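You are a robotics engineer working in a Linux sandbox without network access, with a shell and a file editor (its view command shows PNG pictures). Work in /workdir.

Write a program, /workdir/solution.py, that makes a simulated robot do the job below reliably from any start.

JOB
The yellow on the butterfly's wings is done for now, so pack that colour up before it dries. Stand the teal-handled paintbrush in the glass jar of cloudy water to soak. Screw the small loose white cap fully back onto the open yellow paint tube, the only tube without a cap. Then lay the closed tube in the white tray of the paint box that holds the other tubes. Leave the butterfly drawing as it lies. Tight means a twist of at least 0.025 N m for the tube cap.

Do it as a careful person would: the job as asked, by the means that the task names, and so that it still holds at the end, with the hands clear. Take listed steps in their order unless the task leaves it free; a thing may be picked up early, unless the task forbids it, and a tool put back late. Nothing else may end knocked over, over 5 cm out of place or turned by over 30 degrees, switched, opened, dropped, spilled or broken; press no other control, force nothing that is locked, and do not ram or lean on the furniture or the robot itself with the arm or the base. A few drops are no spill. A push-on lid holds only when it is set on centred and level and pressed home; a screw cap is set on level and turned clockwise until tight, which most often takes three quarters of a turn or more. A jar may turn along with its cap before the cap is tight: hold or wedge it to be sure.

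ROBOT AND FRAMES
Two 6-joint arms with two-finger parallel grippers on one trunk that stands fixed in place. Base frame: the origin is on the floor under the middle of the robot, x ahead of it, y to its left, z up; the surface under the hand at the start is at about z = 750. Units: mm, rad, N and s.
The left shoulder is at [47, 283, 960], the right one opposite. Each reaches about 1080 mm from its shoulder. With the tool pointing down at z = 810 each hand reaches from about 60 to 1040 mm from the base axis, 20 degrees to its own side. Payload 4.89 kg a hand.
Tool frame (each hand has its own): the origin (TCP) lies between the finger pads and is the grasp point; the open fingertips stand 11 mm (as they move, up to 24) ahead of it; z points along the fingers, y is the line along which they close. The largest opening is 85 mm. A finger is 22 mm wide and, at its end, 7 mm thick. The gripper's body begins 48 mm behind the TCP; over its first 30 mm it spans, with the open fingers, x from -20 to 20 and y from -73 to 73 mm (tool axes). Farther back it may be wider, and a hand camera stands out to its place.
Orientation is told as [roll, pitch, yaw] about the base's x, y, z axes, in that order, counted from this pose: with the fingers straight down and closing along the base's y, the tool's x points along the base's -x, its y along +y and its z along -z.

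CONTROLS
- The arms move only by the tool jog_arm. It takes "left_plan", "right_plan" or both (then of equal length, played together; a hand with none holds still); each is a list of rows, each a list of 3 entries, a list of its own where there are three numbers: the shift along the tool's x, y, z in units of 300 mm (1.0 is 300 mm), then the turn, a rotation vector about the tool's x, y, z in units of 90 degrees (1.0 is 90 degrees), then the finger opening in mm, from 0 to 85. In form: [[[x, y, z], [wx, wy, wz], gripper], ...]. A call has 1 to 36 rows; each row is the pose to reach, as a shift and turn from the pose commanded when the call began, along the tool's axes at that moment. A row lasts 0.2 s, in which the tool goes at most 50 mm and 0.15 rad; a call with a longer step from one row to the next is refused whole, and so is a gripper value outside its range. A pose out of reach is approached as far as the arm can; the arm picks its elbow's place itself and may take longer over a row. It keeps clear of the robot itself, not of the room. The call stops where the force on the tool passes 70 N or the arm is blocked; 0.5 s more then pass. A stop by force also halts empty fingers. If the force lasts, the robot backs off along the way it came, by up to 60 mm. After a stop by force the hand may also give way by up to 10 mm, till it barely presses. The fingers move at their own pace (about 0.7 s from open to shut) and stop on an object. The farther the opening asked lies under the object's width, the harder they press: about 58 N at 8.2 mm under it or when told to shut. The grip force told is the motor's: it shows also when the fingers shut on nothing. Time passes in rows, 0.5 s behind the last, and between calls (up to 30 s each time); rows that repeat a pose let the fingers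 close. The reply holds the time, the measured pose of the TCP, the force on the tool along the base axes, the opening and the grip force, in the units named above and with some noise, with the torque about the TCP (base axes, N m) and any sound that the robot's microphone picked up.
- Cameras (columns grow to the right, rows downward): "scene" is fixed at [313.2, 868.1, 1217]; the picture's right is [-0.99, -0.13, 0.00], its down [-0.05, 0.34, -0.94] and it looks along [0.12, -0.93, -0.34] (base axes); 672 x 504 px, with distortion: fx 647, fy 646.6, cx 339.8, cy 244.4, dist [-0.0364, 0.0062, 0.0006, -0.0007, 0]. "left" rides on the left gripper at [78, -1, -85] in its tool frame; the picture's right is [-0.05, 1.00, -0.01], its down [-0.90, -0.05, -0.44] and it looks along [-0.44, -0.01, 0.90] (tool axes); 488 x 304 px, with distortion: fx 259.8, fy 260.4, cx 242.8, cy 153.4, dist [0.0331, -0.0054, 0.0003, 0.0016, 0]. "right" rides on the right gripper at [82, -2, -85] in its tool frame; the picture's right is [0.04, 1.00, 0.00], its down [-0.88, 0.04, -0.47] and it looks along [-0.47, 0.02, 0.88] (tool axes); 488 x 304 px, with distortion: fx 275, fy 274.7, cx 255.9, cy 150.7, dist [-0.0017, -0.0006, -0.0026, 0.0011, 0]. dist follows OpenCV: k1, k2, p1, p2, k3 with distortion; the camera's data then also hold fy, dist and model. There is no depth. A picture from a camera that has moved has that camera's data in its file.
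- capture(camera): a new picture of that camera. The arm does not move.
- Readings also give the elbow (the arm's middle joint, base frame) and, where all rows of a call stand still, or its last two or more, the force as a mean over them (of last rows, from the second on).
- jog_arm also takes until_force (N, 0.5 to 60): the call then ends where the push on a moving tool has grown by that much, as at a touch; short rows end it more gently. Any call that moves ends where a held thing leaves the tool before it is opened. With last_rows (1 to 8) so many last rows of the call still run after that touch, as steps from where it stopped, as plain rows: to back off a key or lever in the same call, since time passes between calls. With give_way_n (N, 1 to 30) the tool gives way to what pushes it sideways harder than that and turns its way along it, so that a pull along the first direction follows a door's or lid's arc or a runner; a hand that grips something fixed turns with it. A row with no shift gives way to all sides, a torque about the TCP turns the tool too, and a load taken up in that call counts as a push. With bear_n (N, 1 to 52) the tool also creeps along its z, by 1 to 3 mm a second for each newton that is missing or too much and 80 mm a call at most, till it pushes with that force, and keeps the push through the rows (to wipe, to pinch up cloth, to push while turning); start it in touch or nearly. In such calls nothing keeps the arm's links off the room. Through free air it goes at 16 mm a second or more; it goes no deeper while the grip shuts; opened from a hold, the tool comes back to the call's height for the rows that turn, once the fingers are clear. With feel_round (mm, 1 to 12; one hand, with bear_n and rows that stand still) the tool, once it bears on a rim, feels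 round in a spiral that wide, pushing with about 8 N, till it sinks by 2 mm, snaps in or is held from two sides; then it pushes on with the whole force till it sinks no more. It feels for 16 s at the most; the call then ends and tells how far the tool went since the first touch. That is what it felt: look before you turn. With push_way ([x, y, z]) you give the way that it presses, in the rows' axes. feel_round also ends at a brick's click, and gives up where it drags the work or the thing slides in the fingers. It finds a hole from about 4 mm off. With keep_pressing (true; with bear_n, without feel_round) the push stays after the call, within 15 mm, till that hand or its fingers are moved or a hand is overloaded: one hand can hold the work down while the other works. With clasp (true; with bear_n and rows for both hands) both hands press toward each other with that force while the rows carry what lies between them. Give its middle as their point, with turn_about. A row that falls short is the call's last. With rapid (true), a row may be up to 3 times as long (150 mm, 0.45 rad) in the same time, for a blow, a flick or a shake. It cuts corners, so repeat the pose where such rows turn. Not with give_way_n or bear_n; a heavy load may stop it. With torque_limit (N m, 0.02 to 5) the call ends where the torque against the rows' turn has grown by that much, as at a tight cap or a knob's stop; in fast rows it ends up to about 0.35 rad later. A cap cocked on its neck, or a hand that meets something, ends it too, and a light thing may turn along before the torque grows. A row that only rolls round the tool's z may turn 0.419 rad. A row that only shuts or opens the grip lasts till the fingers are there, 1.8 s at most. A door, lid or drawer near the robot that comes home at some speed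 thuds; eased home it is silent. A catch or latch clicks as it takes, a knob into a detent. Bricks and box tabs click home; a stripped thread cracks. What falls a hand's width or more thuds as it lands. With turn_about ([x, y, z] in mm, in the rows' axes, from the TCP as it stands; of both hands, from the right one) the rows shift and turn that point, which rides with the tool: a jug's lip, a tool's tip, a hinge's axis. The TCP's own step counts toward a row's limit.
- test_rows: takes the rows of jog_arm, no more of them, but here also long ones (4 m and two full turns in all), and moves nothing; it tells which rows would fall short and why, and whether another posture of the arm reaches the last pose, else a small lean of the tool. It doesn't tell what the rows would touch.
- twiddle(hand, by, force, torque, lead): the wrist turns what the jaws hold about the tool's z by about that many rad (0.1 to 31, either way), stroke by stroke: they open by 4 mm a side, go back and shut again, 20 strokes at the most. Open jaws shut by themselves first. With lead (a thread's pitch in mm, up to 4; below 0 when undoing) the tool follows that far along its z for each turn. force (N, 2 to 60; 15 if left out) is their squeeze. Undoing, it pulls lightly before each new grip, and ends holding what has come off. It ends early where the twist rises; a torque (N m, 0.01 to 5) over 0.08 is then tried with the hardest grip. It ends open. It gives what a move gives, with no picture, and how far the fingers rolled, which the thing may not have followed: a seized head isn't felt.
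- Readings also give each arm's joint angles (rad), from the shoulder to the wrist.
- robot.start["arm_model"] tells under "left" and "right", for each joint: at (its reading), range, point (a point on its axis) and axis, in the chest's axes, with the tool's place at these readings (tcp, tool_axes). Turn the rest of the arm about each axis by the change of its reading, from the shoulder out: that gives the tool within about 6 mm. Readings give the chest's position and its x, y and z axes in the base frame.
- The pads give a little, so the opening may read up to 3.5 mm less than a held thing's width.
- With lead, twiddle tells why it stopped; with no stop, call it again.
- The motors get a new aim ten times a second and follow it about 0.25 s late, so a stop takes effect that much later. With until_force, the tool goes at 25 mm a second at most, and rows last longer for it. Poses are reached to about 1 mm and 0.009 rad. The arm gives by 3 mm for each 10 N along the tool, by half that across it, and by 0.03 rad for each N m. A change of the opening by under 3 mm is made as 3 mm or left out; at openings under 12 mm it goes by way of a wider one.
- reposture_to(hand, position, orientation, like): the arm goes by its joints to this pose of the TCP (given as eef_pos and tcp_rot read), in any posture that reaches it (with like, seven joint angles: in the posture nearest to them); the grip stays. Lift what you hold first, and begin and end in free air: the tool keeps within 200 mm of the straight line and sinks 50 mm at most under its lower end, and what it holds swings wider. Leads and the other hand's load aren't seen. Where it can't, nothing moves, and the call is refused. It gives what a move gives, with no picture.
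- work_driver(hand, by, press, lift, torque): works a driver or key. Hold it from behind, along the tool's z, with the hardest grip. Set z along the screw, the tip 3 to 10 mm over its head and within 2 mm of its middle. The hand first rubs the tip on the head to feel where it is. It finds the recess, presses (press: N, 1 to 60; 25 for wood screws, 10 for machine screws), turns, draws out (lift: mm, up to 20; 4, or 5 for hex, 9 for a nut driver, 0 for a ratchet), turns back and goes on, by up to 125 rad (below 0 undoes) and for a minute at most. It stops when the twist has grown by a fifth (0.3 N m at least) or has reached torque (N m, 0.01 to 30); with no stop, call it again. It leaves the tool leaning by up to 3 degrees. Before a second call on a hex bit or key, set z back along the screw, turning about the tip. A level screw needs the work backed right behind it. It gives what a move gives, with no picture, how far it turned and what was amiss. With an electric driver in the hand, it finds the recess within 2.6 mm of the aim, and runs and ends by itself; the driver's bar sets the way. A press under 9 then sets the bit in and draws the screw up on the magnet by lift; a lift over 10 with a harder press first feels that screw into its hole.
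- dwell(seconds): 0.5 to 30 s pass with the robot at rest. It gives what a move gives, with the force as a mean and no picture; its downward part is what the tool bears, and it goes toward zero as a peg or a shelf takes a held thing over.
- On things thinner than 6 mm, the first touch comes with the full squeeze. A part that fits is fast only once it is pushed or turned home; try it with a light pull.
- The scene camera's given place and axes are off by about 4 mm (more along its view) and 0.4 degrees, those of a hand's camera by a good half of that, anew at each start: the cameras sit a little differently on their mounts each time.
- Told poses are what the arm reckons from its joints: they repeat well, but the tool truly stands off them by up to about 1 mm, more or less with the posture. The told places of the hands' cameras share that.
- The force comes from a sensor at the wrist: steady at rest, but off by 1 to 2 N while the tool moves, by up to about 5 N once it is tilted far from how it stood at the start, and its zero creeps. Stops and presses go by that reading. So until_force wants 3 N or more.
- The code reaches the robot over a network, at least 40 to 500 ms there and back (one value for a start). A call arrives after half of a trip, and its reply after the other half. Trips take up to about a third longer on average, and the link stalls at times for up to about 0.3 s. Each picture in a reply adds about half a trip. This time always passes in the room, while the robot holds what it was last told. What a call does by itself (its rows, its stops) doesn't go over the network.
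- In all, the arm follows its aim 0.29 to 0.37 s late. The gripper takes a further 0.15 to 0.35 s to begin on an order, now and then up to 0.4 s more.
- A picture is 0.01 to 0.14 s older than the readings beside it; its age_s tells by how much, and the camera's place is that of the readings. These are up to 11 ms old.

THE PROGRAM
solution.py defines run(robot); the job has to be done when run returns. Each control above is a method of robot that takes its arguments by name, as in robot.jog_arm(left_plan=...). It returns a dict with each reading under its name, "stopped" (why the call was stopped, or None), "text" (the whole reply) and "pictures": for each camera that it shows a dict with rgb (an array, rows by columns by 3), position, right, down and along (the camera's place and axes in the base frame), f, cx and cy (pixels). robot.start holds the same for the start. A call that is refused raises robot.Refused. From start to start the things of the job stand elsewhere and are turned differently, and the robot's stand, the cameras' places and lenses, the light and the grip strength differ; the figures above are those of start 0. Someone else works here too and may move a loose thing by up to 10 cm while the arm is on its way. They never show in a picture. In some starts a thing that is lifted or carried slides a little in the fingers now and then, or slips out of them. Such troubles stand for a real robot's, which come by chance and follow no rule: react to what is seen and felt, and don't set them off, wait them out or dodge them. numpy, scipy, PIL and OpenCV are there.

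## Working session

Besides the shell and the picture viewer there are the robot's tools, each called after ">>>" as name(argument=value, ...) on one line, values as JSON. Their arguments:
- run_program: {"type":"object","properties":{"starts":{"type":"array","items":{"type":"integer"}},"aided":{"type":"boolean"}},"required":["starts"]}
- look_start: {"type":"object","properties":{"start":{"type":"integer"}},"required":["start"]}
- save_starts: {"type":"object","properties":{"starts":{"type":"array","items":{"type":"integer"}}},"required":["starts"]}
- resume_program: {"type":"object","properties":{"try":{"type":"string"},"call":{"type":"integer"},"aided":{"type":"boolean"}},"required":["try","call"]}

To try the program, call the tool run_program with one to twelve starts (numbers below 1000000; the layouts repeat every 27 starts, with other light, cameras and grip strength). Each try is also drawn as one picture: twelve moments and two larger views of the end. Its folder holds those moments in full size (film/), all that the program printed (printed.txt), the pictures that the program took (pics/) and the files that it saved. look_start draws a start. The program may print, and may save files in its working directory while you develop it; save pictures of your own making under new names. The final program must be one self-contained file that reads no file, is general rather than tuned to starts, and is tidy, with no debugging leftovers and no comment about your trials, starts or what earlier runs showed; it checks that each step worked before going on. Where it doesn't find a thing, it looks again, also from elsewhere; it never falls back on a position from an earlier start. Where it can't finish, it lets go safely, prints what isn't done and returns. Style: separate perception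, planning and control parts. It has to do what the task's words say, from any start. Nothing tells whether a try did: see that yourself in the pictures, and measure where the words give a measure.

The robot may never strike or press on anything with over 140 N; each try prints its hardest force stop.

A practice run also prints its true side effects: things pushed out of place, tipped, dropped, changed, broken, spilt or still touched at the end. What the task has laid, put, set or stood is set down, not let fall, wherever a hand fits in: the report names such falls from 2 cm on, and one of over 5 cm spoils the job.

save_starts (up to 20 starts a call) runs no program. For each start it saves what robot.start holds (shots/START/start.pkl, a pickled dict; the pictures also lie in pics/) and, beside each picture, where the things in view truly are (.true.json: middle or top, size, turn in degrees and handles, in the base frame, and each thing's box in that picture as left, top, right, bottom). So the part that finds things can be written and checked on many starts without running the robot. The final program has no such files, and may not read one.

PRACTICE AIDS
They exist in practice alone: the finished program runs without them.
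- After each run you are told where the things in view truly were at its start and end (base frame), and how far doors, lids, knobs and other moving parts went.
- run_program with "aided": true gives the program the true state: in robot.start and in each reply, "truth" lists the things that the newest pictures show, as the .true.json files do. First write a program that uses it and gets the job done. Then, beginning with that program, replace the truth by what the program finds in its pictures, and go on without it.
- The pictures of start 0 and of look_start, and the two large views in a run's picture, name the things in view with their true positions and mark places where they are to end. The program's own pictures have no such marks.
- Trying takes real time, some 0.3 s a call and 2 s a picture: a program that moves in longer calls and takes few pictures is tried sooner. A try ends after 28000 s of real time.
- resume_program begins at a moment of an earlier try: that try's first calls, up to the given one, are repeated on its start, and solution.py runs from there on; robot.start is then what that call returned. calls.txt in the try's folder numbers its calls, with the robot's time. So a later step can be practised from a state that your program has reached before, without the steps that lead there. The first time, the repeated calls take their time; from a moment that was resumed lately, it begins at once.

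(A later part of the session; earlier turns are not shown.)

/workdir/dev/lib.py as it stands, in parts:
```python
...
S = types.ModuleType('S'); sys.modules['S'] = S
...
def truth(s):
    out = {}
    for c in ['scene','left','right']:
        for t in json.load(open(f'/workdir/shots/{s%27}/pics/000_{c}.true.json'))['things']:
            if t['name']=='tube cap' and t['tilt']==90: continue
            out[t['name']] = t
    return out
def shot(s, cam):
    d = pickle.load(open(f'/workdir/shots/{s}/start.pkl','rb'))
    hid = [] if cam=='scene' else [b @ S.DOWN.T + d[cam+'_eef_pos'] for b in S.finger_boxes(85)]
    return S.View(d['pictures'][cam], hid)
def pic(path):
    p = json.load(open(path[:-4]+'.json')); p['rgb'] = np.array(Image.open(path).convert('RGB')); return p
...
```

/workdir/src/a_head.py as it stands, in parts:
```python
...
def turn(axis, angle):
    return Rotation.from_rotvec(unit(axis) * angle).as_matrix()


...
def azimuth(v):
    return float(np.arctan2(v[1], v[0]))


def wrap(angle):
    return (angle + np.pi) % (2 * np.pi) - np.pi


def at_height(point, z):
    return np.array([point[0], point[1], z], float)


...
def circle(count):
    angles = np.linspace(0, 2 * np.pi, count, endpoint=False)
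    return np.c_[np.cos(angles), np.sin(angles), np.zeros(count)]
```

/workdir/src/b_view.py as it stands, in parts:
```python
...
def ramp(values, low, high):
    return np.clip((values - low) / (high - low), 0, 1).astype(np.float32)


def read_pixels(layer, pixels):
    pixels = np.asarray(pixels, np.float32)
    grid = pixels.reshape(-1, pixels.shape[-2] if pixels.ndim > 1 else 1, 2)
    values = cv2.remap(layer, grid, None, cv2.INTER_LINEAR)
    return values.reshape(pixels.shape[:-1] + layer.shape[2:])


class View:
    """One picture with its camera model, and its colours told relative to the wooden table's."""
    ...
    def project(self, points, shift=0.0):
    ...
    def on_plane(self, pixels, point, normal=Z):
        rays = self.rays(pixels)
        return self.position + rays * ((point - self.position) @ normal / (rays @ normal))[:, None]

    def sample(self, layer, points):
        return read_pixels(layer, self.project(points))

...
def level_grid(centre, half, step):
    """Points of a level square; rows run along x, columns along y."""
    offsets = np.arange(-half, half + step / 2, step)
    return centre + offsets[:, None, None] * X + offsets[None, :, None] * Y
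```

View /tmp/a.png

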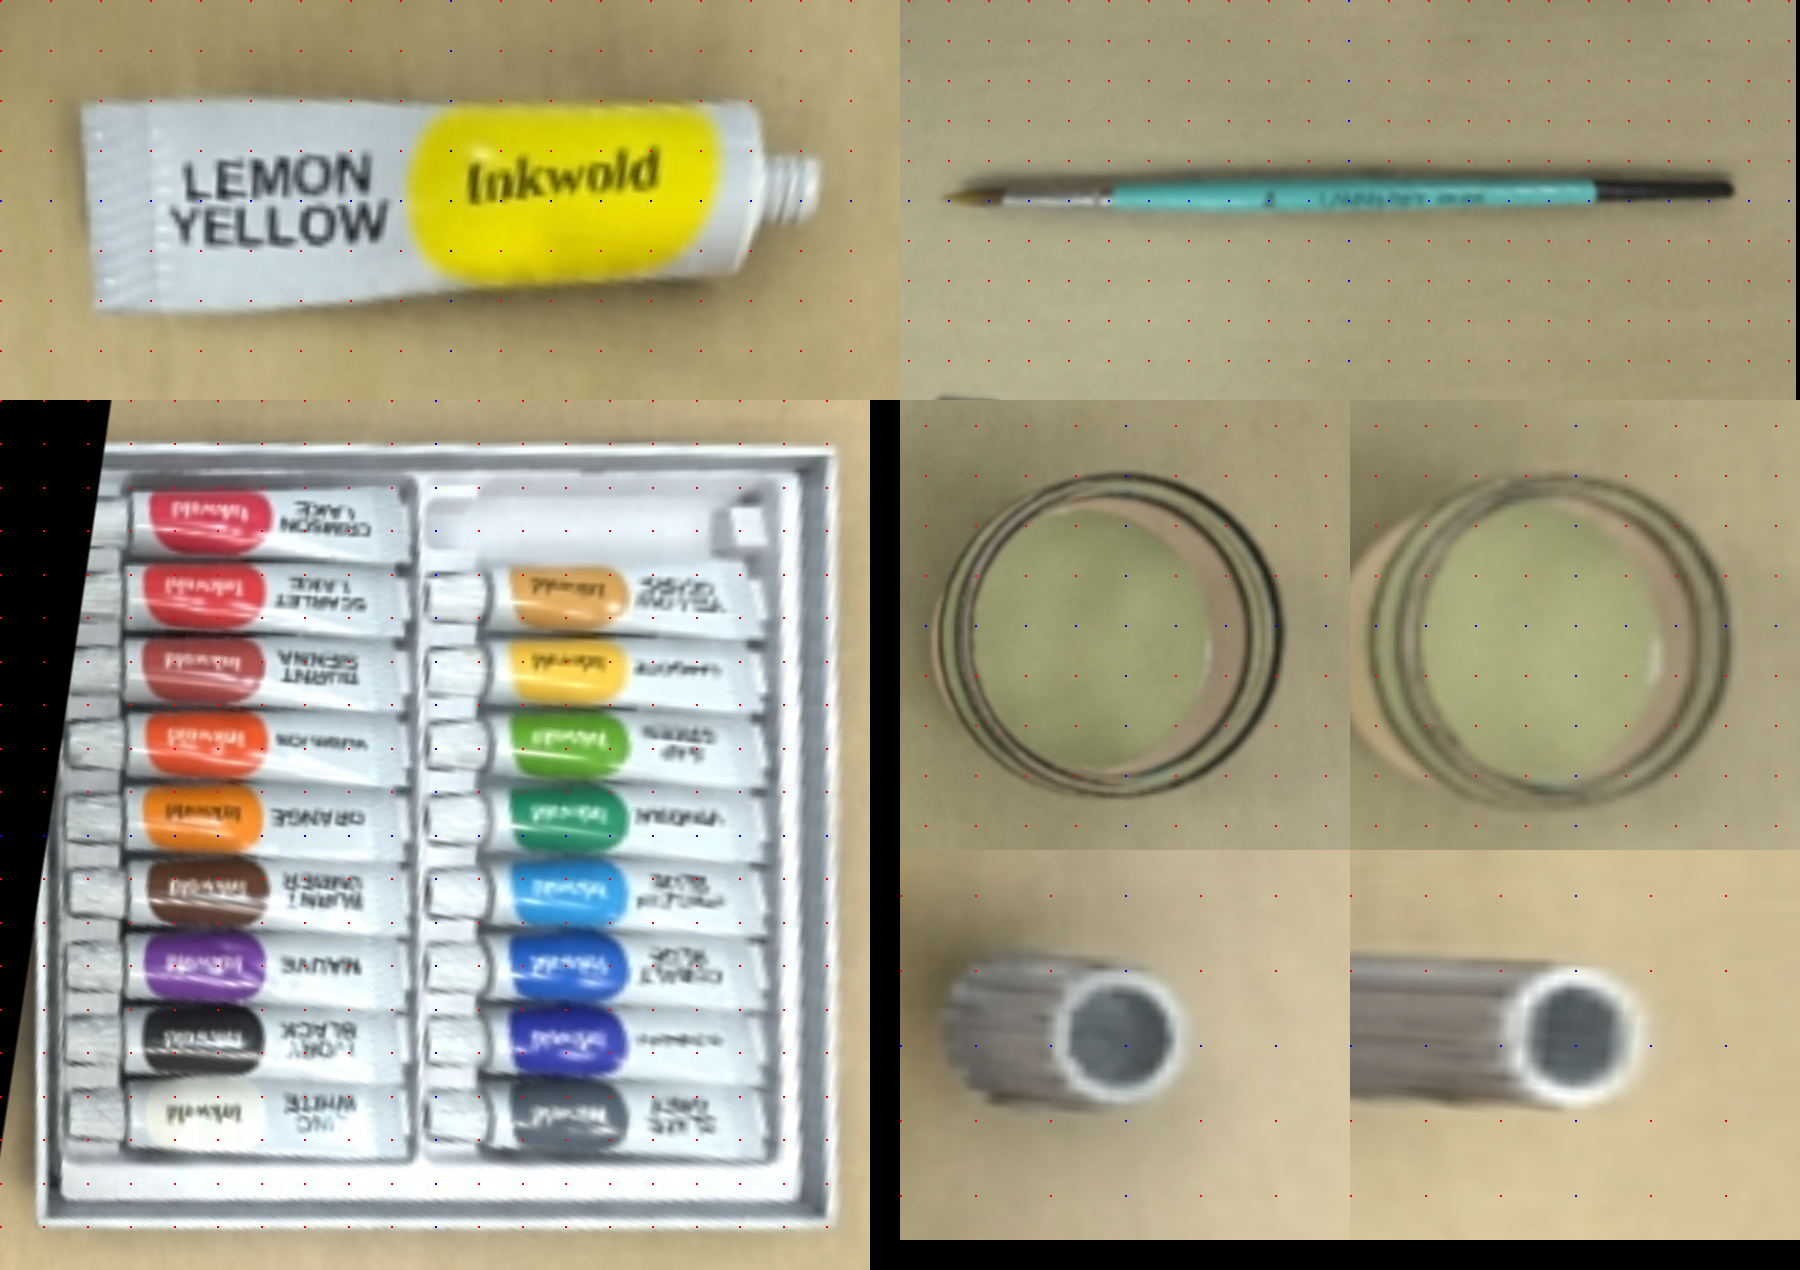

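```bash
cd /workdir; cat > src/c_find.py <<'EOF'
@dataclass
class Pose:
    """Where a thing lies on the table, and how well its pattern matched there."""
    point: np.ndarray
    yaw: float = 0.0
    score: float = 0.0

    def place(self, points):
        return self.point + np.asarray(points, float) @ turn(Z, self.yaw).T


def patch(xs, ys, z, step=2.0):
    return np.array([[x, y, z] for x in np.arange(xs[0], xs[1] + 0.01, step)
                     for y in np.arange(ys[0], ys[1] + 0.01, step)], float)


def rings(radii, z, count=24):
    return np.vstack([circle(count) * radius + z * Z for radius in radii])


def pattern_score(view, pattern, pose):
    """A pattern is a list of (layer, points, weight): the weighted sum of the layers' means."""
    total = 0.0
    for layer, points, weight in pattern:
        pixels = view.project(pose.place(points))
        clear = read_pixels(view.clear, pixels)
        total += weight * (read_pixels(layer, pixels) * clear).sum() / max(clear.sum(), 0.5 * len(points))
    return float(total)


def stamp(points, step):
    cells = np.round(points[:, :2] / step).astype(int)
    reach = np.abs(cells).max()
    kernel = np.zeros((2 * reach + 1, 2 * reach + 1), np.float32)
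    np.add.at(kernel, tuple((cells + reach).T), 1 / len(points))
    return kernel


def spread(flat, points, step):
    """The mean of a level map over the points, for every place of their origin."""
    return cv2.filter2D(flat, -1, stamp(points, step), borderType=cv2.BORDER_CONSTANT)


def peaks(scores, grid, count, apart):
    scores, found = scores.copy(), []
    for _ in range(count):
        cell = np.unravel_index(scores.argmax(), scores.shape)
        found.append(cell)
        scores[np.linalg.norm(grid - grid[cell], axis=2) < apart] = -np.inf
    return found


def search_pattern(view, pattern, centre, half, step, yaws=(0.0,), count=1):
    """The best poses of a pattern within a square of the table."""
    grid = level_grid(centre, half, step)
    maps = [view.sample(layer * view.clear, grid + points[:, 2].mean() * Z) for layer, points, _ in pattern]
    best, best_yaw = np.full(grid.shape[:2], -np.inf), np.zeros(grid.shape[:2])
    for yaw in yaws:
        scores = sum(weight * spread(flat, points @ turn(Z, yaw).T, step)
                     for flat, (_, points, weight) in zip(maps, pattern))
        best_yaw[scores > best] = yaw
        best = np.maximum(best, scores)
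    return [Pose(grid[cell], best_yaw[cell], best[cell]) for cell in peaks(best, grid, count, 30)]


def refine_pose(score, pose, shift=2.0, swing=0.0):
    """Climbs from a pose to the nearest maximum of score(pose)."""
    scales = np.array([shift, shift, swing] if swing else [shift, shift])

    def moved(change):
        change = change * scales
        return Pose(pose.point + [change[0], change[1], 0], pose.yaw + (change[2] if swing else 0))

    simplex = np.vstack([np.zeros(len(scales)), np.eye(len(scales))])
    fit = minimize(lambda change: -score(moved(change)), simplex[0], method="Nelder-Mead",
                   options={"initial_simplex": simplex, "xatol": 0.02, "fatol": 1e-4, "maxfev": 200})
    best = moved(fit.x)
    return Pose(best.point, best.yaw, -fit.fun)


def refine_pattern(view, pattern, pose, shift=2.0, swing=0.0):
    return refine_pose(lambda trial: pattern_score(view, pattern, trial), pose, shift, swing)


# ---- Brush: its pose is the middle of the teal handle, with yaw toward the blunt end ----

BRUSH_RADIUS = 3.5
BRUSH_TEAL_LENGTH = 121
BRUSH_TIP = -102
BRUSH_END = 98


def find_brush(view, table):
    teal = view.teal * view.clear
    blobs = cv2.morphologyEx((teal > 0.3).astype(np.uint8), cv2.MORPH_CLOSE, np.ones((7, 7), np.uint8))
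    count, labels, stats, _ = cv2.connectedComponentsWithStats(blobs)
    best = None
    for label in range(1, count):
        if stats[label, cv2.CC_STAT_AREA] < 30:
            continue
        rows, columns = np.nonzero(labels == label)
        points = view.on_plane(np.c_[columns, rows], (table + BRUSH_RADIUS) * Z)
        weights = teal[rows, columns] + 1e-3
        middle = np.average(points, axis=0, weights=weights)
        variances, directions = np.linalg.eigh(np.cov(points[:, :2].T, aweights=weights))
        if variances[0] > 4.0 ** 2:
            continue
        along = np.r_[directions[:, 1], 0]
        steps = np.arange(-130.0, 130.0)
        covered = steps[view.sample(teal, middle + steps[:, None] * along) > 0.4]
        if len(covered) < 0.5 * BRUSH_TEAL_LENGTH or abs(np.ptp(covered) / BRUSH_TEAL_LENGTH - 1) > 0.18:
            continue
        middle = middle + along * (covered[0] + covered[-1]) / 2
        beyond = (np.ptp(covered) / 2 + np.arange(4.0, 26.0))[:, None] * along
        ahead, behind = (view.sample(view.light, middle + side * beyond).mean() for side in (1, -1))
        found = Pose(at_height(middle, table), azimuth(along if ahead < behind else -along), abs(ahead - behind))
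        if best is None or found.score > best.score:
            best = found
    return best


# ---- Jar ----

JAR_RADIUS = 37
JAR_HEIGHT = 92
JAR_FLOOR = 6


def dark_lines(view):
    return ramp(cv2.morphologyEx(view.light, cv2.MORPH_BLACKHAT, np.ones((7, 7), np.uint8)), 0.05, 0.25)


def find_jar(view, centre, half):
    """Looks for the dark lines of the glass rim all round a patch of cloudy water."""
    step = 2.0
    grid = level_grid(centre, half, step)
    lines = view.sample(dark_lines(view) * view.clear, grid + (JAR_HEIGHT - 6) * Z)
    lines = cv2.dilate(lines, np.ones((3, 3), np.uint8))
    arcs = np.sort([spread(lines, arc, step) for arc in np.split(circle(72) * 31, 12)], axis=0)
    cloudy = ramp(view.greenish, 0.01, 0.06) * (1 - ramp(view.cool, 0.15, 0.25)) * view.clear
    water = spread(view.sample(cloudy, grid + JAR_HEIGHT / 2 * Z), rings((6, 12, 18, 24), 0), step)
    busy = spread(lines, rings((4, 9, 14), 0), step)
    scores = arcs[:8].mean(axis=0) * (0.25 + 0.75 * water) * (1 - busy)
    cell = peaks(scores, grid, 1, 0)[0]
    return Pose(grid[cell], 0.0, float(scores[cell])) if scores[cell] > 0.22 else None


def brush_in_jar(view, jar):
    """How much teal shows along the best line that stands on the jar's floor and passes its mouth."""
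    feet = jar + rings((0, 16, 32), JAR_FLOOR, 16)
    mouths = jar + rings((8, 16, 22, 28), JAR_HEIGHT, 72)
    ways = mouths[None] - feet[:, None]
    ways /= np.linalg.norm(ways, axis=2, keepdims=True)
    points = feet[:, None, None] + ways[:, :, None] * np.arange(95.0, 156.0, 6)[:, None]
    return float(view.sample(view.teal * view.clear, points).mean(axis=2).max())


# ---- Tube: its pose is its middle, with yaw toward the neck ----

TUBE_TAIL, TUBE_SHOULDER, TUBE_NECK = -35.0, 29.5, 35.0
TUBE_LABEL = 10.5
TUBE_SLOPE = 0.09


def tube_axis_point(along):
    """A point of the lying tube's axis, which rises from the flat tail to the round shoulder."""
    return np.array([along, 0.0, 4.7 + TUBE_SLOPE * along])


def tube_outline(margin):
    """Points that far outside the outline of the lying tube, the neck left out."""
    points = []
    for along in np.arange(TUBE_TAIL + 2, TUBE_SHOULDER - 1, 2):
        half = np.interp(along, [-28, 0, TUBE_SHOULDER], [10, 8.3, 7.1]) + margin
        points += [tube_axis_point(along) + side * half * Y for side in (-1, 1)]
    points += [tube_axis_point(TUBE_TAIL - margin) + y * Y for y in np.linspace(-8, 8, 16)]
    points += [tube_axis_point(TUBE_SHOULDER + margin) + y * Y for y in (-6.2, -5.8, 5.8, 6.2)]
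    return np.array(points)


def tube_label(margin):
    angles = circle(32)
    points = np.sign(angles) * np.abs(angles) ** 0.7 * [14.5 + margin, 7.5 + margin, 0] + TUBE_LABEL * X
    points[:, 2] = 4.7 + TUBE_SLOPE * points[:, 0] + np.interp(points[:, 0], [-4, 25], [4, 7]) * np.abs(angles[:, 0])
    return points


def find_tube(view, centre, half):
    solid = np.maximum(view.grey, view.yellow)
    solid = cv2.morphologyEx(solid, cv2.MORPH_CLOSE, np.ones((3, 3), np.uint8))
    shape = [(solid, patch((-32, 26), (-5, 5), 5), 1.0),
             (solid, np.vstack([tube_outline(5), tube_outline(8), patch((48, 52), (-8, 8), 5)]), -1.0),
             (view.yellow, patch((0, 22), (-4, 4), 9), 0.3),
             (view.yellow, patch((-32, -10), (-6, 6), 4), -0.5)]
    edges = [(solid, np.vstack([tube_outline(-0.7), tube_outline(-1.8)]), 1.0),
             (solid, np.vstack([tube_outline(0.7), tube_outline(1.8)]), -1.0),
             (view.yellow, np.vstack([tube_label(-1), tube_label(-2.5)]), 0.5),
             (view.yellow, np.vstack([tube_label(1), tube_label(2.5)]), -0.5)]
    rough = search_pattern(view, shape, centre, half, 2.5, np.radians(np.arange(0, 360, 10)))[0]
    rough = refine_pattern(view, shape, rough, 2.0, 0.06)
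    if rough.score < 0.72:
        return None
    both_ways = [rough, Pose(rough.place([-5.5, 0, 0]), rough.yaw + np.pi)]
    return max((refine_pattern(view, edges, pose, 1.5, 0.03) for pose in both_ways), key=lambda pose: pose.score)


# ---- Tray: its pose is the middle of its two rows of tubes, with yaw toward their tails ----

SLOTS = np.array([[x, y, 0.0] for x in (-41.3, 41.3) for y in 17.0 * np.arange(-4, 5)])
TRAY_TOP = 17.0


def slot_points(points):
    return (SLOTS[:, None] + points[None]).reshape(-1, 3)


def printed(view):
    """Marks what is neither white nor light grey."""
    white = (view.grey > 0.9) & (view.clear > 0) & (view.light > -0.3)
    if white.sum() < 50:
        return np.ones_like(view.grey)
    tint = np.hypot(view.cool - np.median(view.cool[white]), view.greenish - np.median(view.greenish[white]))
    return np.maximum(ramp(tint, 0.15, 0.45), ramp(-view.light, 0.7, 1.1))


def find_tray(view, centre, half, guess=None):
    colour = printed(view)
    label = -TUBE_LABEL
    bands = [(colour, slot_points(patch((label - 9, label + 9), (-4.5, 4.5), 14, 3)), 1.0),
             (colour, slot_points(patch((16, 31), (-6, 6), 12, 3)), -0.5),
             (colour, slot_points(patch((-41, -29), (-6, 6), 14, 3)), -0.5),
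             (view.grey, np.vstack([patch((-86, -80), (-84, 78), 14, 6), patch((54, 84), (-84, 78), 14, 6)]), 0.5),
             (view.grey, np.vstack([patch((-112, -100), (-84, 78), 14, 6), patch((100, 112), (-84, 78), 14, 6)]), -0.3)]
    flanks = np.vstack([patch((label - 11, label + 15), (y, y), 12.5) for y in (-8.5, 8.5)])
    ends = np.vstack([patch((x - 1, x + 1), (-3, 3), 14) for x in (label - 16, label + 16)])
    labels = [(colour, slot_points(patch((label - 13, label + 13), (-4, 4), 13.5)), 1.0),
              (colour, slot_points(flanks), -0.7),
              (colour, slot_points(ends), -0.3)]
    yaws = np.radians(np.arange(0, 360, 6)) if guess is None else guess + np.radians(np.arange(-24, 25, 4))
    rough = refine_pattern(view, bands, search_pattern(view, bands, centre, half, 3.0, yaws)[0], 3.0, 0.03)
    if rough.score < 0.75:
        return None
    fits = [refine_pattern(view, labels, Pose(rough.place(y * Y), rough.yaw), 1.5, 0.015) for y in (-17, -6, 6, 17)]
    return max(fits, key=lambda pose: pose.score + pattern_score(view, bands + tray_sides(view), pose))


def tray_sides(view):
    inside = np.vstack([patch((-80, 80), (y, y + 4), 15, 4) for y in (-82, 78)])
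    outside = np.vstack([patch((-80, 80), (y, y + 4), 15, 4) for y in (-101, 97)])
    return [(view.grey, inside, 0.5), (view.grey, outside, -0.5)]


def find_empty_slot(view, tray):
    """The slot that shows neither a label nor lettering, as the pose of a tube's tail direction."""
    colour, lettering = printed(view), dark_lines(view)
    contents = [(colour, patch((-20, 0), (-4, 4), 13), 1.0), (lettering, patch((-18, 22), (-3, 3), 12, 1), 1.5)]
    slots = [Pose(tray.place(slot), tray.yaw) for slot in SLOTS]
    slots = [slot for slot in slots if view.sample(view.clear, slot.place(contents[1][1])).mean() > 0.9]
    for slot in slots:
        slot.score = pattern_score(view, contents, slot)
    emptiest = min(slots, key=lambda slot: slot.score, default=None)
    return emptiest if emptiest is not None and emptiest.score < 0.35 else None


EOF
cat > src/d_cap.py <<'EOF'
# ---- Cap ----

CAP_LENGTH = 12.0
CAP_MOUTH_RADIUS, CAP_TOP_RADIUS = 5.5, 4.6


def cap_candidates(view, centre, half):
    """Small grey spots with bare table round them, the likeliest first."""
    solid = np.maximum.reduce([view.grey, view.yellow, ramp(-view.light, 0.9, 1.3)])
    spot = [(view.grey * (1 - view.teal), rings((1, 2.5, 4), 9), 1.0), (solid, rings((13, 16, 19), 6), -2.0)]
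    return [pose for pose in search_pattern(view, spot, centre, half, 1.5, count=4) if pose.score > 0.3]


EOF
cat > /tmp/t.py <<'EOF'
import sys,time; sys.path.insert(0,'/workdir/dev')
from lib import *
def e(p,t,yo=None):
    if p is None: return 'None'
    if t is None: return f'?{p.point[:2]} {p.score:.2f}'
    s=f"{np.round(p.point[:2]-t['centre'][:2]).astype(int)} {p.score:.2f}"
    if yo is not None: s+=f" {np.degrees(S.wrap(p.yaw-np.radians(t['yaw']+yo))):.0f}d"
    return s
for s in range(17):
    T = truth(s); z=T['water jar']['foot_top_z'][0]; L,R=shot(s,'left'),shot(s,'right'); t0=time.time()
    c=np.array([600,0,z])
    tr=S.find_tray(R,np.array([850,-300,z]),300); sl=tr and S.find_empty_slot(R,tr)
    print(s,'B',e(S.find_brush(L,z),T['teal paintbrush'],90),'J',e(S.find_jar(L,np.array([600,300,z]),450),T['water jar']),'T',e(S.find_tube(L,c,400),T['lemon yellow paint tube'],90),e(S.find_tube(R,c,400),T['lemon yellow paint tube'],90),
      'C',[e(p,T.get('tube cap')) for p in S.cap_candidates(R,np.array([480,-100,z]),250)],'Y',e(tr,T['moulded tube tray'],90), sl and (np.round(S.turn(S.Z,-tr.yaw)@(sl.point-tr.point))[:2].tolist(),round(sl.score,2)), f'{time.time()-t0:.1f}s')
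P='/workdir/runs/002_start1/pics/'; T=truth(1)
V=lambda n:S.View(pic(P+n+'.png'))
for n in ('030_left','032_left'): print(e(S.find_jar(V(n),np.array([400,400,742]),300),T['water jar']))
for n in ('002_right','004_right','007_right'): print(e(S.find_tube(V(n),np.array([460,20,742]),100),T['lemon yellow paint tube'],90))
for n in ('018_right','020_right'):
    tr=S.find_tray(V(n),np.array([880,-240,742]),200); print(e(tr,T['moulded tube tray'],90), tr and S.find_empty_slot(V(n),tr))
EOF
python3 /tmp/t.py
```

```text
0 B [1 2] 0.72 -1d J None T [ 2 -2] 0.88 -4d [ 120 -256] 0.40 46d C ['?[719.  52.] 0.67', '?[ 587.  -345.5] 0.57'] Y [0 9] 0.28 -0d ([41.0, 68.0], 0.06) 2.3s
1 B [-2  0] 0.60 0d J None T [ 0 -4] 0.96 -2d [121 275] 0.33 15d C ['[-4 -1] 0.97', '[ 233 -274] 0.84', '[ 178 -274] 0.54', '[-2 95] 0.52'] Y [-1  6] 0.28 -0d ([41.0, 68.0], 0.17) 2.3s
2 B [-2  1] 0.75 -0d J [ 3 -4] 0.66 T [-3 -4] 0.83 -1d [284 272] 0.64 -165d C ['[ 134 -240] 0.63', '[186 244] 0.62', '[267 238] 0.54', '[ 132 -198] 0.45'] Y [1 6] 0.29 0d ([41.0, 68.0], 0.15) 2.3s
3 B None J None T [287 321] 0.47 96d [-2 -1] 0.81 -0d C ['[-1  0] 0.94', '[ 227 -274] 0.63', '[-48 106] 0.50', '[ 130 -144] 0.50'] Y [0 5] 0.24 -0d ([41.0, 68.0], 0.13) 2.2s
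4 B [-3  3] 0.67 -0d J None T [-2 -1] 1.09 -2d [ 162 -245] 0.37 -143d C ['?[ 623.  -345.5] 0.68', '?[ 719. -344.] 0.55', '?[ 623. -311.] 0.47', '?[ 701.  -315.5] 0.45'] Y [0 3] 0.30 -0d ([41.0, 68.0], 0.16) 2.2s
5 B [-1 -1] 0.60 179d J [-4 -8] 0.89 T [-2 -7] 0.97 -1d [ 80 227] 0.35 -91d C ['[-2 -1] 0.92', '[196 215] 0.71', '[  84 -180] 0.63', '[10 95] 0.56'] Y None None 2.2s
6 B [-4  3] 0.80 -0d J None T [ 45 233] 0.32 -92d [-3 -2] 0.79 0d C ['[-3  0] 0.97', '[  99 -218] 0.64', '[183 228] 0.58', '[ 260 -181] 0.54'] Y [-7  8] 0.29 -0d ([41.0, 68.0], 0.23) 2.2s
7 B [-2  4] 0.74 0d J None T [-4 -1] 0.99 -2d [-4 -3] 0.83 0d C ['[132 281] 0.99', '[-4 -2] 0.95', '[198 222] 0.69', '[254 212] 0.69'] Y [-7  4] 0.30 -0d ([41.0, 68.0], 0.21) 2.3s
8 B None J None T [309 301] 0.41 96d [ 278 -367] 0.31 49d C ['?[ 726.5 -348.5] 0.64', '?[725. 130.] 0.63', '?[ 602. -335.] 0.61', '?[ 561.5 -342.5] 0.56'] Y [0 4] 0.32 0d ([41.0, 68.0], 0.06) 2.3s
9 B [-1  4] 0.72 179d J None T [-2 -2] 1.01 -1d [ 130 -255] 0.38 39d C ['?[ 600.5 -339.5] 0.87', '?[ 593.  -309.5] 0.74', '?[ 587.  -270.5] 0.72', '?[ 630.5 -237.5] 0.48'] Y [2 2] 0.28 0d ([41.0, 68.0], 0.05) 2.3s
10 B [1 2] 0.79 -0d J None T [2 4] 0.77 -15d [ 144 -264] 0.40 66d C ['[21 90] 0.93', '[ 162 -285] 0.56', '[ 260 -285] 0.53', '[ 198 -206] 0.50'] Y [-6  2] 0.25 -0d ([41.0, 68.0], 0.19) 2.3s
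11 B None J None T [291 327] 0.35 97d [21  6] 0.65 -171d C ['[0 3] 0.94', '[ 220 -288] 0.57', '[ 130 -153] 0.55', '[ 220 -112] 0.54'] Y [-2  7] 0.28 -1d ([41.0, 68.0], 0.17) 2.2s
12 B [-4  2] 0.53 0d J None T [-3 -2] 1.04 -2d [-2  3] 0.83 0d C ['[-3  2] 0.95', '[  99 -226] 0.76', '[182 242] 0.59', '[-27 106] 0.59'] Y [-6 -5] 0.27 -5d None 2.2s
13 B [-4  7] 0.74 0d J [-3  3] 0.89 T [-3  4] 1.15 -1d [1 0] 0.74 0d C ['[0 0] 0.92', '[259 335] 0.69', '[152 335] 0.67', '[223 226] 0.67'] Y [-21  11] 0.32 179d ([-41.0, -68.0], 0.04) 2.3s
14 B [1 2] 0.60 1d J None T [-1 -5] 0.99 -1d [-4 -1] 0.72 2d C ['[-4 -2] 0.98', '[124 266] 0.83', '[212 228] 0.67', '[ 104 -226] 0.59'] Y [-2  5] 0.22 -0d ([41.0, 68.0], 0.06) 2.3s
15 B [-2  6] 0.66 -180d J None T [0 2] 1.01 -2d [-1 -2] 0.74 1d C ['[-1 -2] 0.98', '[ 104 -248] 0.68', '[191 232] 0.66', '[224 228] 0.63'] Y [-2  7] 0.27 -0d ([41.0, 68.0], 0.15) 2.3s
16 B [-1  4] 0.78 179d J None T None [  80 -326] 0.37 79d C ['[211 224] 0.67', '[259 214] 0.65', '[ 25 110] 0.63', '[  82 -192] 0.52'] Y [1 4] 0.28 -1d ([41.0, 68.0], 0.08) 2.3s
[-2 -3] 0.76
[-2 -3] 0.92
[-1  0] 1.10 -1d
[0 0] 1.10 -1d
[-2 -1] 0.90 1d
[-1  4] 0.36 -0d Pose(point=array([ 930.87, -167.77,  742.  ]), yaw=np.float64(0.08054078980707118), score=8.085073932306841e-05)
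[60 -2] 0.24 -179d None
```

```bash
cd /workdir && ls -la . src dev runs && cat src/a_head.py src/b_view.py
```

```text
.:
total 44
drwxr-xr-x  8 agent agent 4096 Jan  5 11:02 .
drwxr-xr-x 22 root  root  4096 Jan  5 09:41 ..
drwxr-xr-x  2 agent agent 4096 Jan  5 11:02 dev
drwxr-xr-x  2 agent agent 4096 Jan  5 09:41 pics
drwxr-xr-x 13 agent agent 4096 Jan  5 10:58 runs
drwxr-xr-x 19 agent agent 4096 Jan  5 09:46 shots
-rw-r--r--  1 agent agent 6606 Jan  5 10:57 solution.py
drwxr-xr-x  2 agent agent 4096 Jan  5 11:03 src
drwxr-xr-x  3 agent agent 4096 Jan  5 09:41 start0

dev:
total 28
drwxr-xr-x 2 agent agent 4096 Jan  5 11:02 .
drwxr-xr-x 8 agent agent 4096 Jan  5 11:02 ..
-rw-r--r-- 1 agent agent 5399 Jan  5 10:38 base.py
-rw-r--r-- 1 agent agent  520 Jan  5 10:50 crops.py
-rw-r--r-- 1 agent agent 1875 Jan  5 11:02 lib.py
-rw-r--r-- 1 agent agent  632 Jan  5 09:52 mont.py

runs:
total 52
drwxr-xr-x 13 agent agent 4096 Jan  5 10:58 .
drwxr-xr-x  8 agent agent 4096 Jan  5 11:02 ..
drwxr-xr-x  4 agent agent 4096 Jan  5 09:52 002_start1
drwxr-xr-x  4 agent agent 4096 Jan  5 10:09 003_start1
drwxr-xr-x  4 agent agent 4096 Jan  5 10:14 004_start1
drwxr-xr-x  4 agent agent 4096 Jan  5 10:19 005_start1
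drwxr-xr-x  4 agent agent 4096 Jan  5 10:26 006_start1
drwxr-xr-x  4 agent agent 4096 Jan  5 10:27 006_start2
drwxr-xr-x  4 agent agent 4096 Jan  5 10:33 007_start1
drwxr-xr-x  4 agent agent 4096 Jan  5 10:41 008_start1
drwxr-xr-x  4 agent agent 4096 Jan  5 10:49 009_start1
drwxr-xr-x  4 agent agent 4096 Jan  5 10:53 010_start1
drwxr-xr-x  4 agent agent 4096 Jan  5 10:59 011_start1

src:
total 36
drwxr-xr-x 2 agent agent  4096 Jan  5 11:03 .
drwxr-xr-x 8 agent agent  4096 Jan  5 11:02 ..
-rw-r--r-- 1 agent agent  1618 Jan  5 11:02 a_head.py
-rw-r--r-- 1 agent agent  4517 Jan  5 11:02 b_view.py
-rw-r--r-- 1 agent agent 12011 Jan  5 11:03 c_find.py
-rw-r--r-- 1 agent agent   499 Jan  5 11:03 d_cap.py
"""Packs up the yellow paint: brush into the water jar, cap onto the tube, tube into its tray.

The left hand moves the brush and turns the cap; the right hand holds the tube and lays it away.
Lengths are in mm, angles in rad, forces in N, all in the base frame unless said otherwise.
"""
from dataclasses import dataclass

import cv2
import numpy as np
from scipy.optimize import least_squares, minimize
from scipy.spatial.transform import Rotation

# ======================================================================================
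# Geometry
# ======================================================================================

X, Y, Z = np.eye(3)
DOWN = np.diag([-1.0, 1.0, -1.0])


def unit(v):
    return np.asarray(v, float) / np.linalg.norm(v)


def turn(axis, angle):
    return Rotation.from_rotvec(unit(axis) * angle).as_matrix()


def rotvec(matrix):
    return Rotation.from_matrix(matrix).as_rotvec()


def heading(angle):
    return np.array([np.cos(angle), np.sin(angle), 0.0])


def azimuth(v):
    return float(np.arctan2(v[1], v[0]))


def wrap(angle):
    return (angle + np.pi) % (2 * np.pi) - np.pi


def at_height(point, z):
    return np.array([point[0], point[1], z], float)


def level_distance(a, b):
    return float(np.hypot(a[0] - b[0], a[1] - b[1]))


def tool_axes(yaw, lean=0.0):
    """Fingers down with the camera behind them as seen along yaw, then leant ahead by lean."""
    return turn(Z, yaw) @ turn(Y, -lean) @ DOWN


def circle(count):
    angles = np.linspace(0, 2 * np.pi, count, endpoint=False)
    return np.c_[np.cos(angles), np.sin(angles), np.zeros(count)]


# ======================================================================================
# Perception
# ======================================================================================

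def fingertip_reach(opening):
    """How far the fingertips stand ahead of the TCP."""
    return float(np.interp(opening, [0, 14, 30, 50, 70, 85], [24, 24, 23.1, 20.5, 16, 10.8]))


def box_corners(xs, ys, zs):
    return np.array([[x, y, z] for x in xs for y in ys for z in zs], float)


def finger_boxes(opening):
    """Boxes in the tool frame that enclose both fingers."""
    tip, pad = fingertip_reach(opening), opening / 2
    boxes = []
    for side in (-1, 1):
        boxes.append(box_corners((-13, 14), (side * (pad - 2), side * (pad + 11)), (tip - 40, tip + 3)))
        boxes.append(box_corners((-16, 16), (side * pad, side * (pad + 23)), (tip - 50, tip - 14)))
        boxes.append(box_corners((-22, 22), (side * pad, side * (pad + 50)), (tip - 80, tip - 38)))
    return boxes


def blur(layer, sigma):
    return cv2.GaussianBlur(layer, (0, 0), sigma)


def ramp(values, low, high):
    return np.clip((values - low) / (high - low), 0, 1).astype(np.float32)


def read_pixels(layer, pixels):
    pixels = np.asarray(pixels, np.float32)
    grid = pixels.reshape(-1, pixels.shape[-2] if pixels.ndim > 1 else 1, 2)
    values = cv2.remap(layer, grid, None, cv2.INTER_LINEAR)
    return values.reshape(pixels.shape[:-1] + layer.shape[2:])


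class View:
    """One picture with its camera model, and its colours told relative to the wooden table's."""

    def __init__(self, picture, hidden=(), shift=0.0):
        self.rgb = np.asarray(picture["rgb"], np.float32)
        self.position = np.asarray(picture["position"], float) + shift
        self.axes = np.array([picture["right"], picture["down"], picture["along"]], float)
        self.focal = np.array([picture["f"], picture.get("fy", picture["f"])], float)
        self.middle = np.array([picture["cx"], picture["cy"]], float)
        self.dist = np.asarray(picture.get("dist", np.zeros(5)), float)

        self.clear = np.zeros(self.rgb.shape[:2], np.float32)
        self.clear[1:-1, 1:-1] = 1
        for corners in hidden:
            outline = cv2.convexHull(self.project(corners).round().astype(np.int32))
            cv2.fillConvexPoly(self.clear, outline, 0)

        red, green, blue = np.moveaxis(np.log(blur(self.rgb, 0.6) + 12), 2, 0)
        cool, greenish, light = blue - red, green - red, (red + green + blue) / 3
        lit = (self.clear > 0) & (light > np.median(light) - 0.6)
        wood = lit & (np.abs(cool - np.percentile(cool[lit], 25)) < 0.1)
        self.cool = cool - np.median(cool[wood])
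        self.greenish = greenish - np.median(greenish[wood])
        self.light = light - np.median(light[wood])
        self.grey = ramp(self.cool, 0.08, 0.22)
        self.yellow = ramp(self.greenish - self.cool, 0.2, 0.5) * ramp(self.greenish, -0.12, -0.02)
        self.teal = ramp(self.greenish, 0.22, 0.42) * ramp(self.cool, 0.25, 0.45)

    def project(self, points, shift=0.0):
        local = (np.asarray(points, float) - self.position - shift) @ self.axes.T
        x, y = np.moveaxis(np.clip(local[..., :2] / np.maximum(local[..., 2:], 1.0), -4, 4), -1, 0)
        k1, k2, p1, p2, k3 = self.dist
        r2 = np.minimum(x * x + y * y, 2.5)
        gain = 1 + r2 * (k1 + r2 * (k2 + r2 * k3))
        bent = np.stack([x * gain + 2 * p1 * x * y + p2 * (r2 + 2 * x * x),
                         y * gain + 2 * p2 * x * y + p1 * (r2 + 2 * y * y)], -1)
        return bent * self.focal + self.middle

    def rays(self, pixels):
        matrix = np.array([[self.focal[0], 0, self.middle[0]], [0, self.focal[1], self.middle[1]], [0, 0, 1]])
        flat = cv2.undistortPoints(np.asarray(pixels, float).reshape(-1, 1, 2), matrix, self.dist)[:, 0]
        return np.c_[flat, np.ones(len(flat))] @ self.axes

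    def on_plane(self, pixels, point, normal=Z):
        rays = self.rays(pixels)
        return self.position + rays * ((point - self.position) @ normal / (rays @ normal))[:, None]

    def sample(self, layer, points):
        return read_pixels(layer, self.project(points))

    def pixels_per_mm(self, point):
        return self.focal[0] / ((point - self.position) @ self.axes[2])


def level_grid(centre, half, step):
    """Points of a level square; rows run along x, columns along y."""
    offsets = np.arange(-half, half + step / 2, step)
    return centre + offsets[:, None, None] * X + offsets[None, :, None] * Y
```

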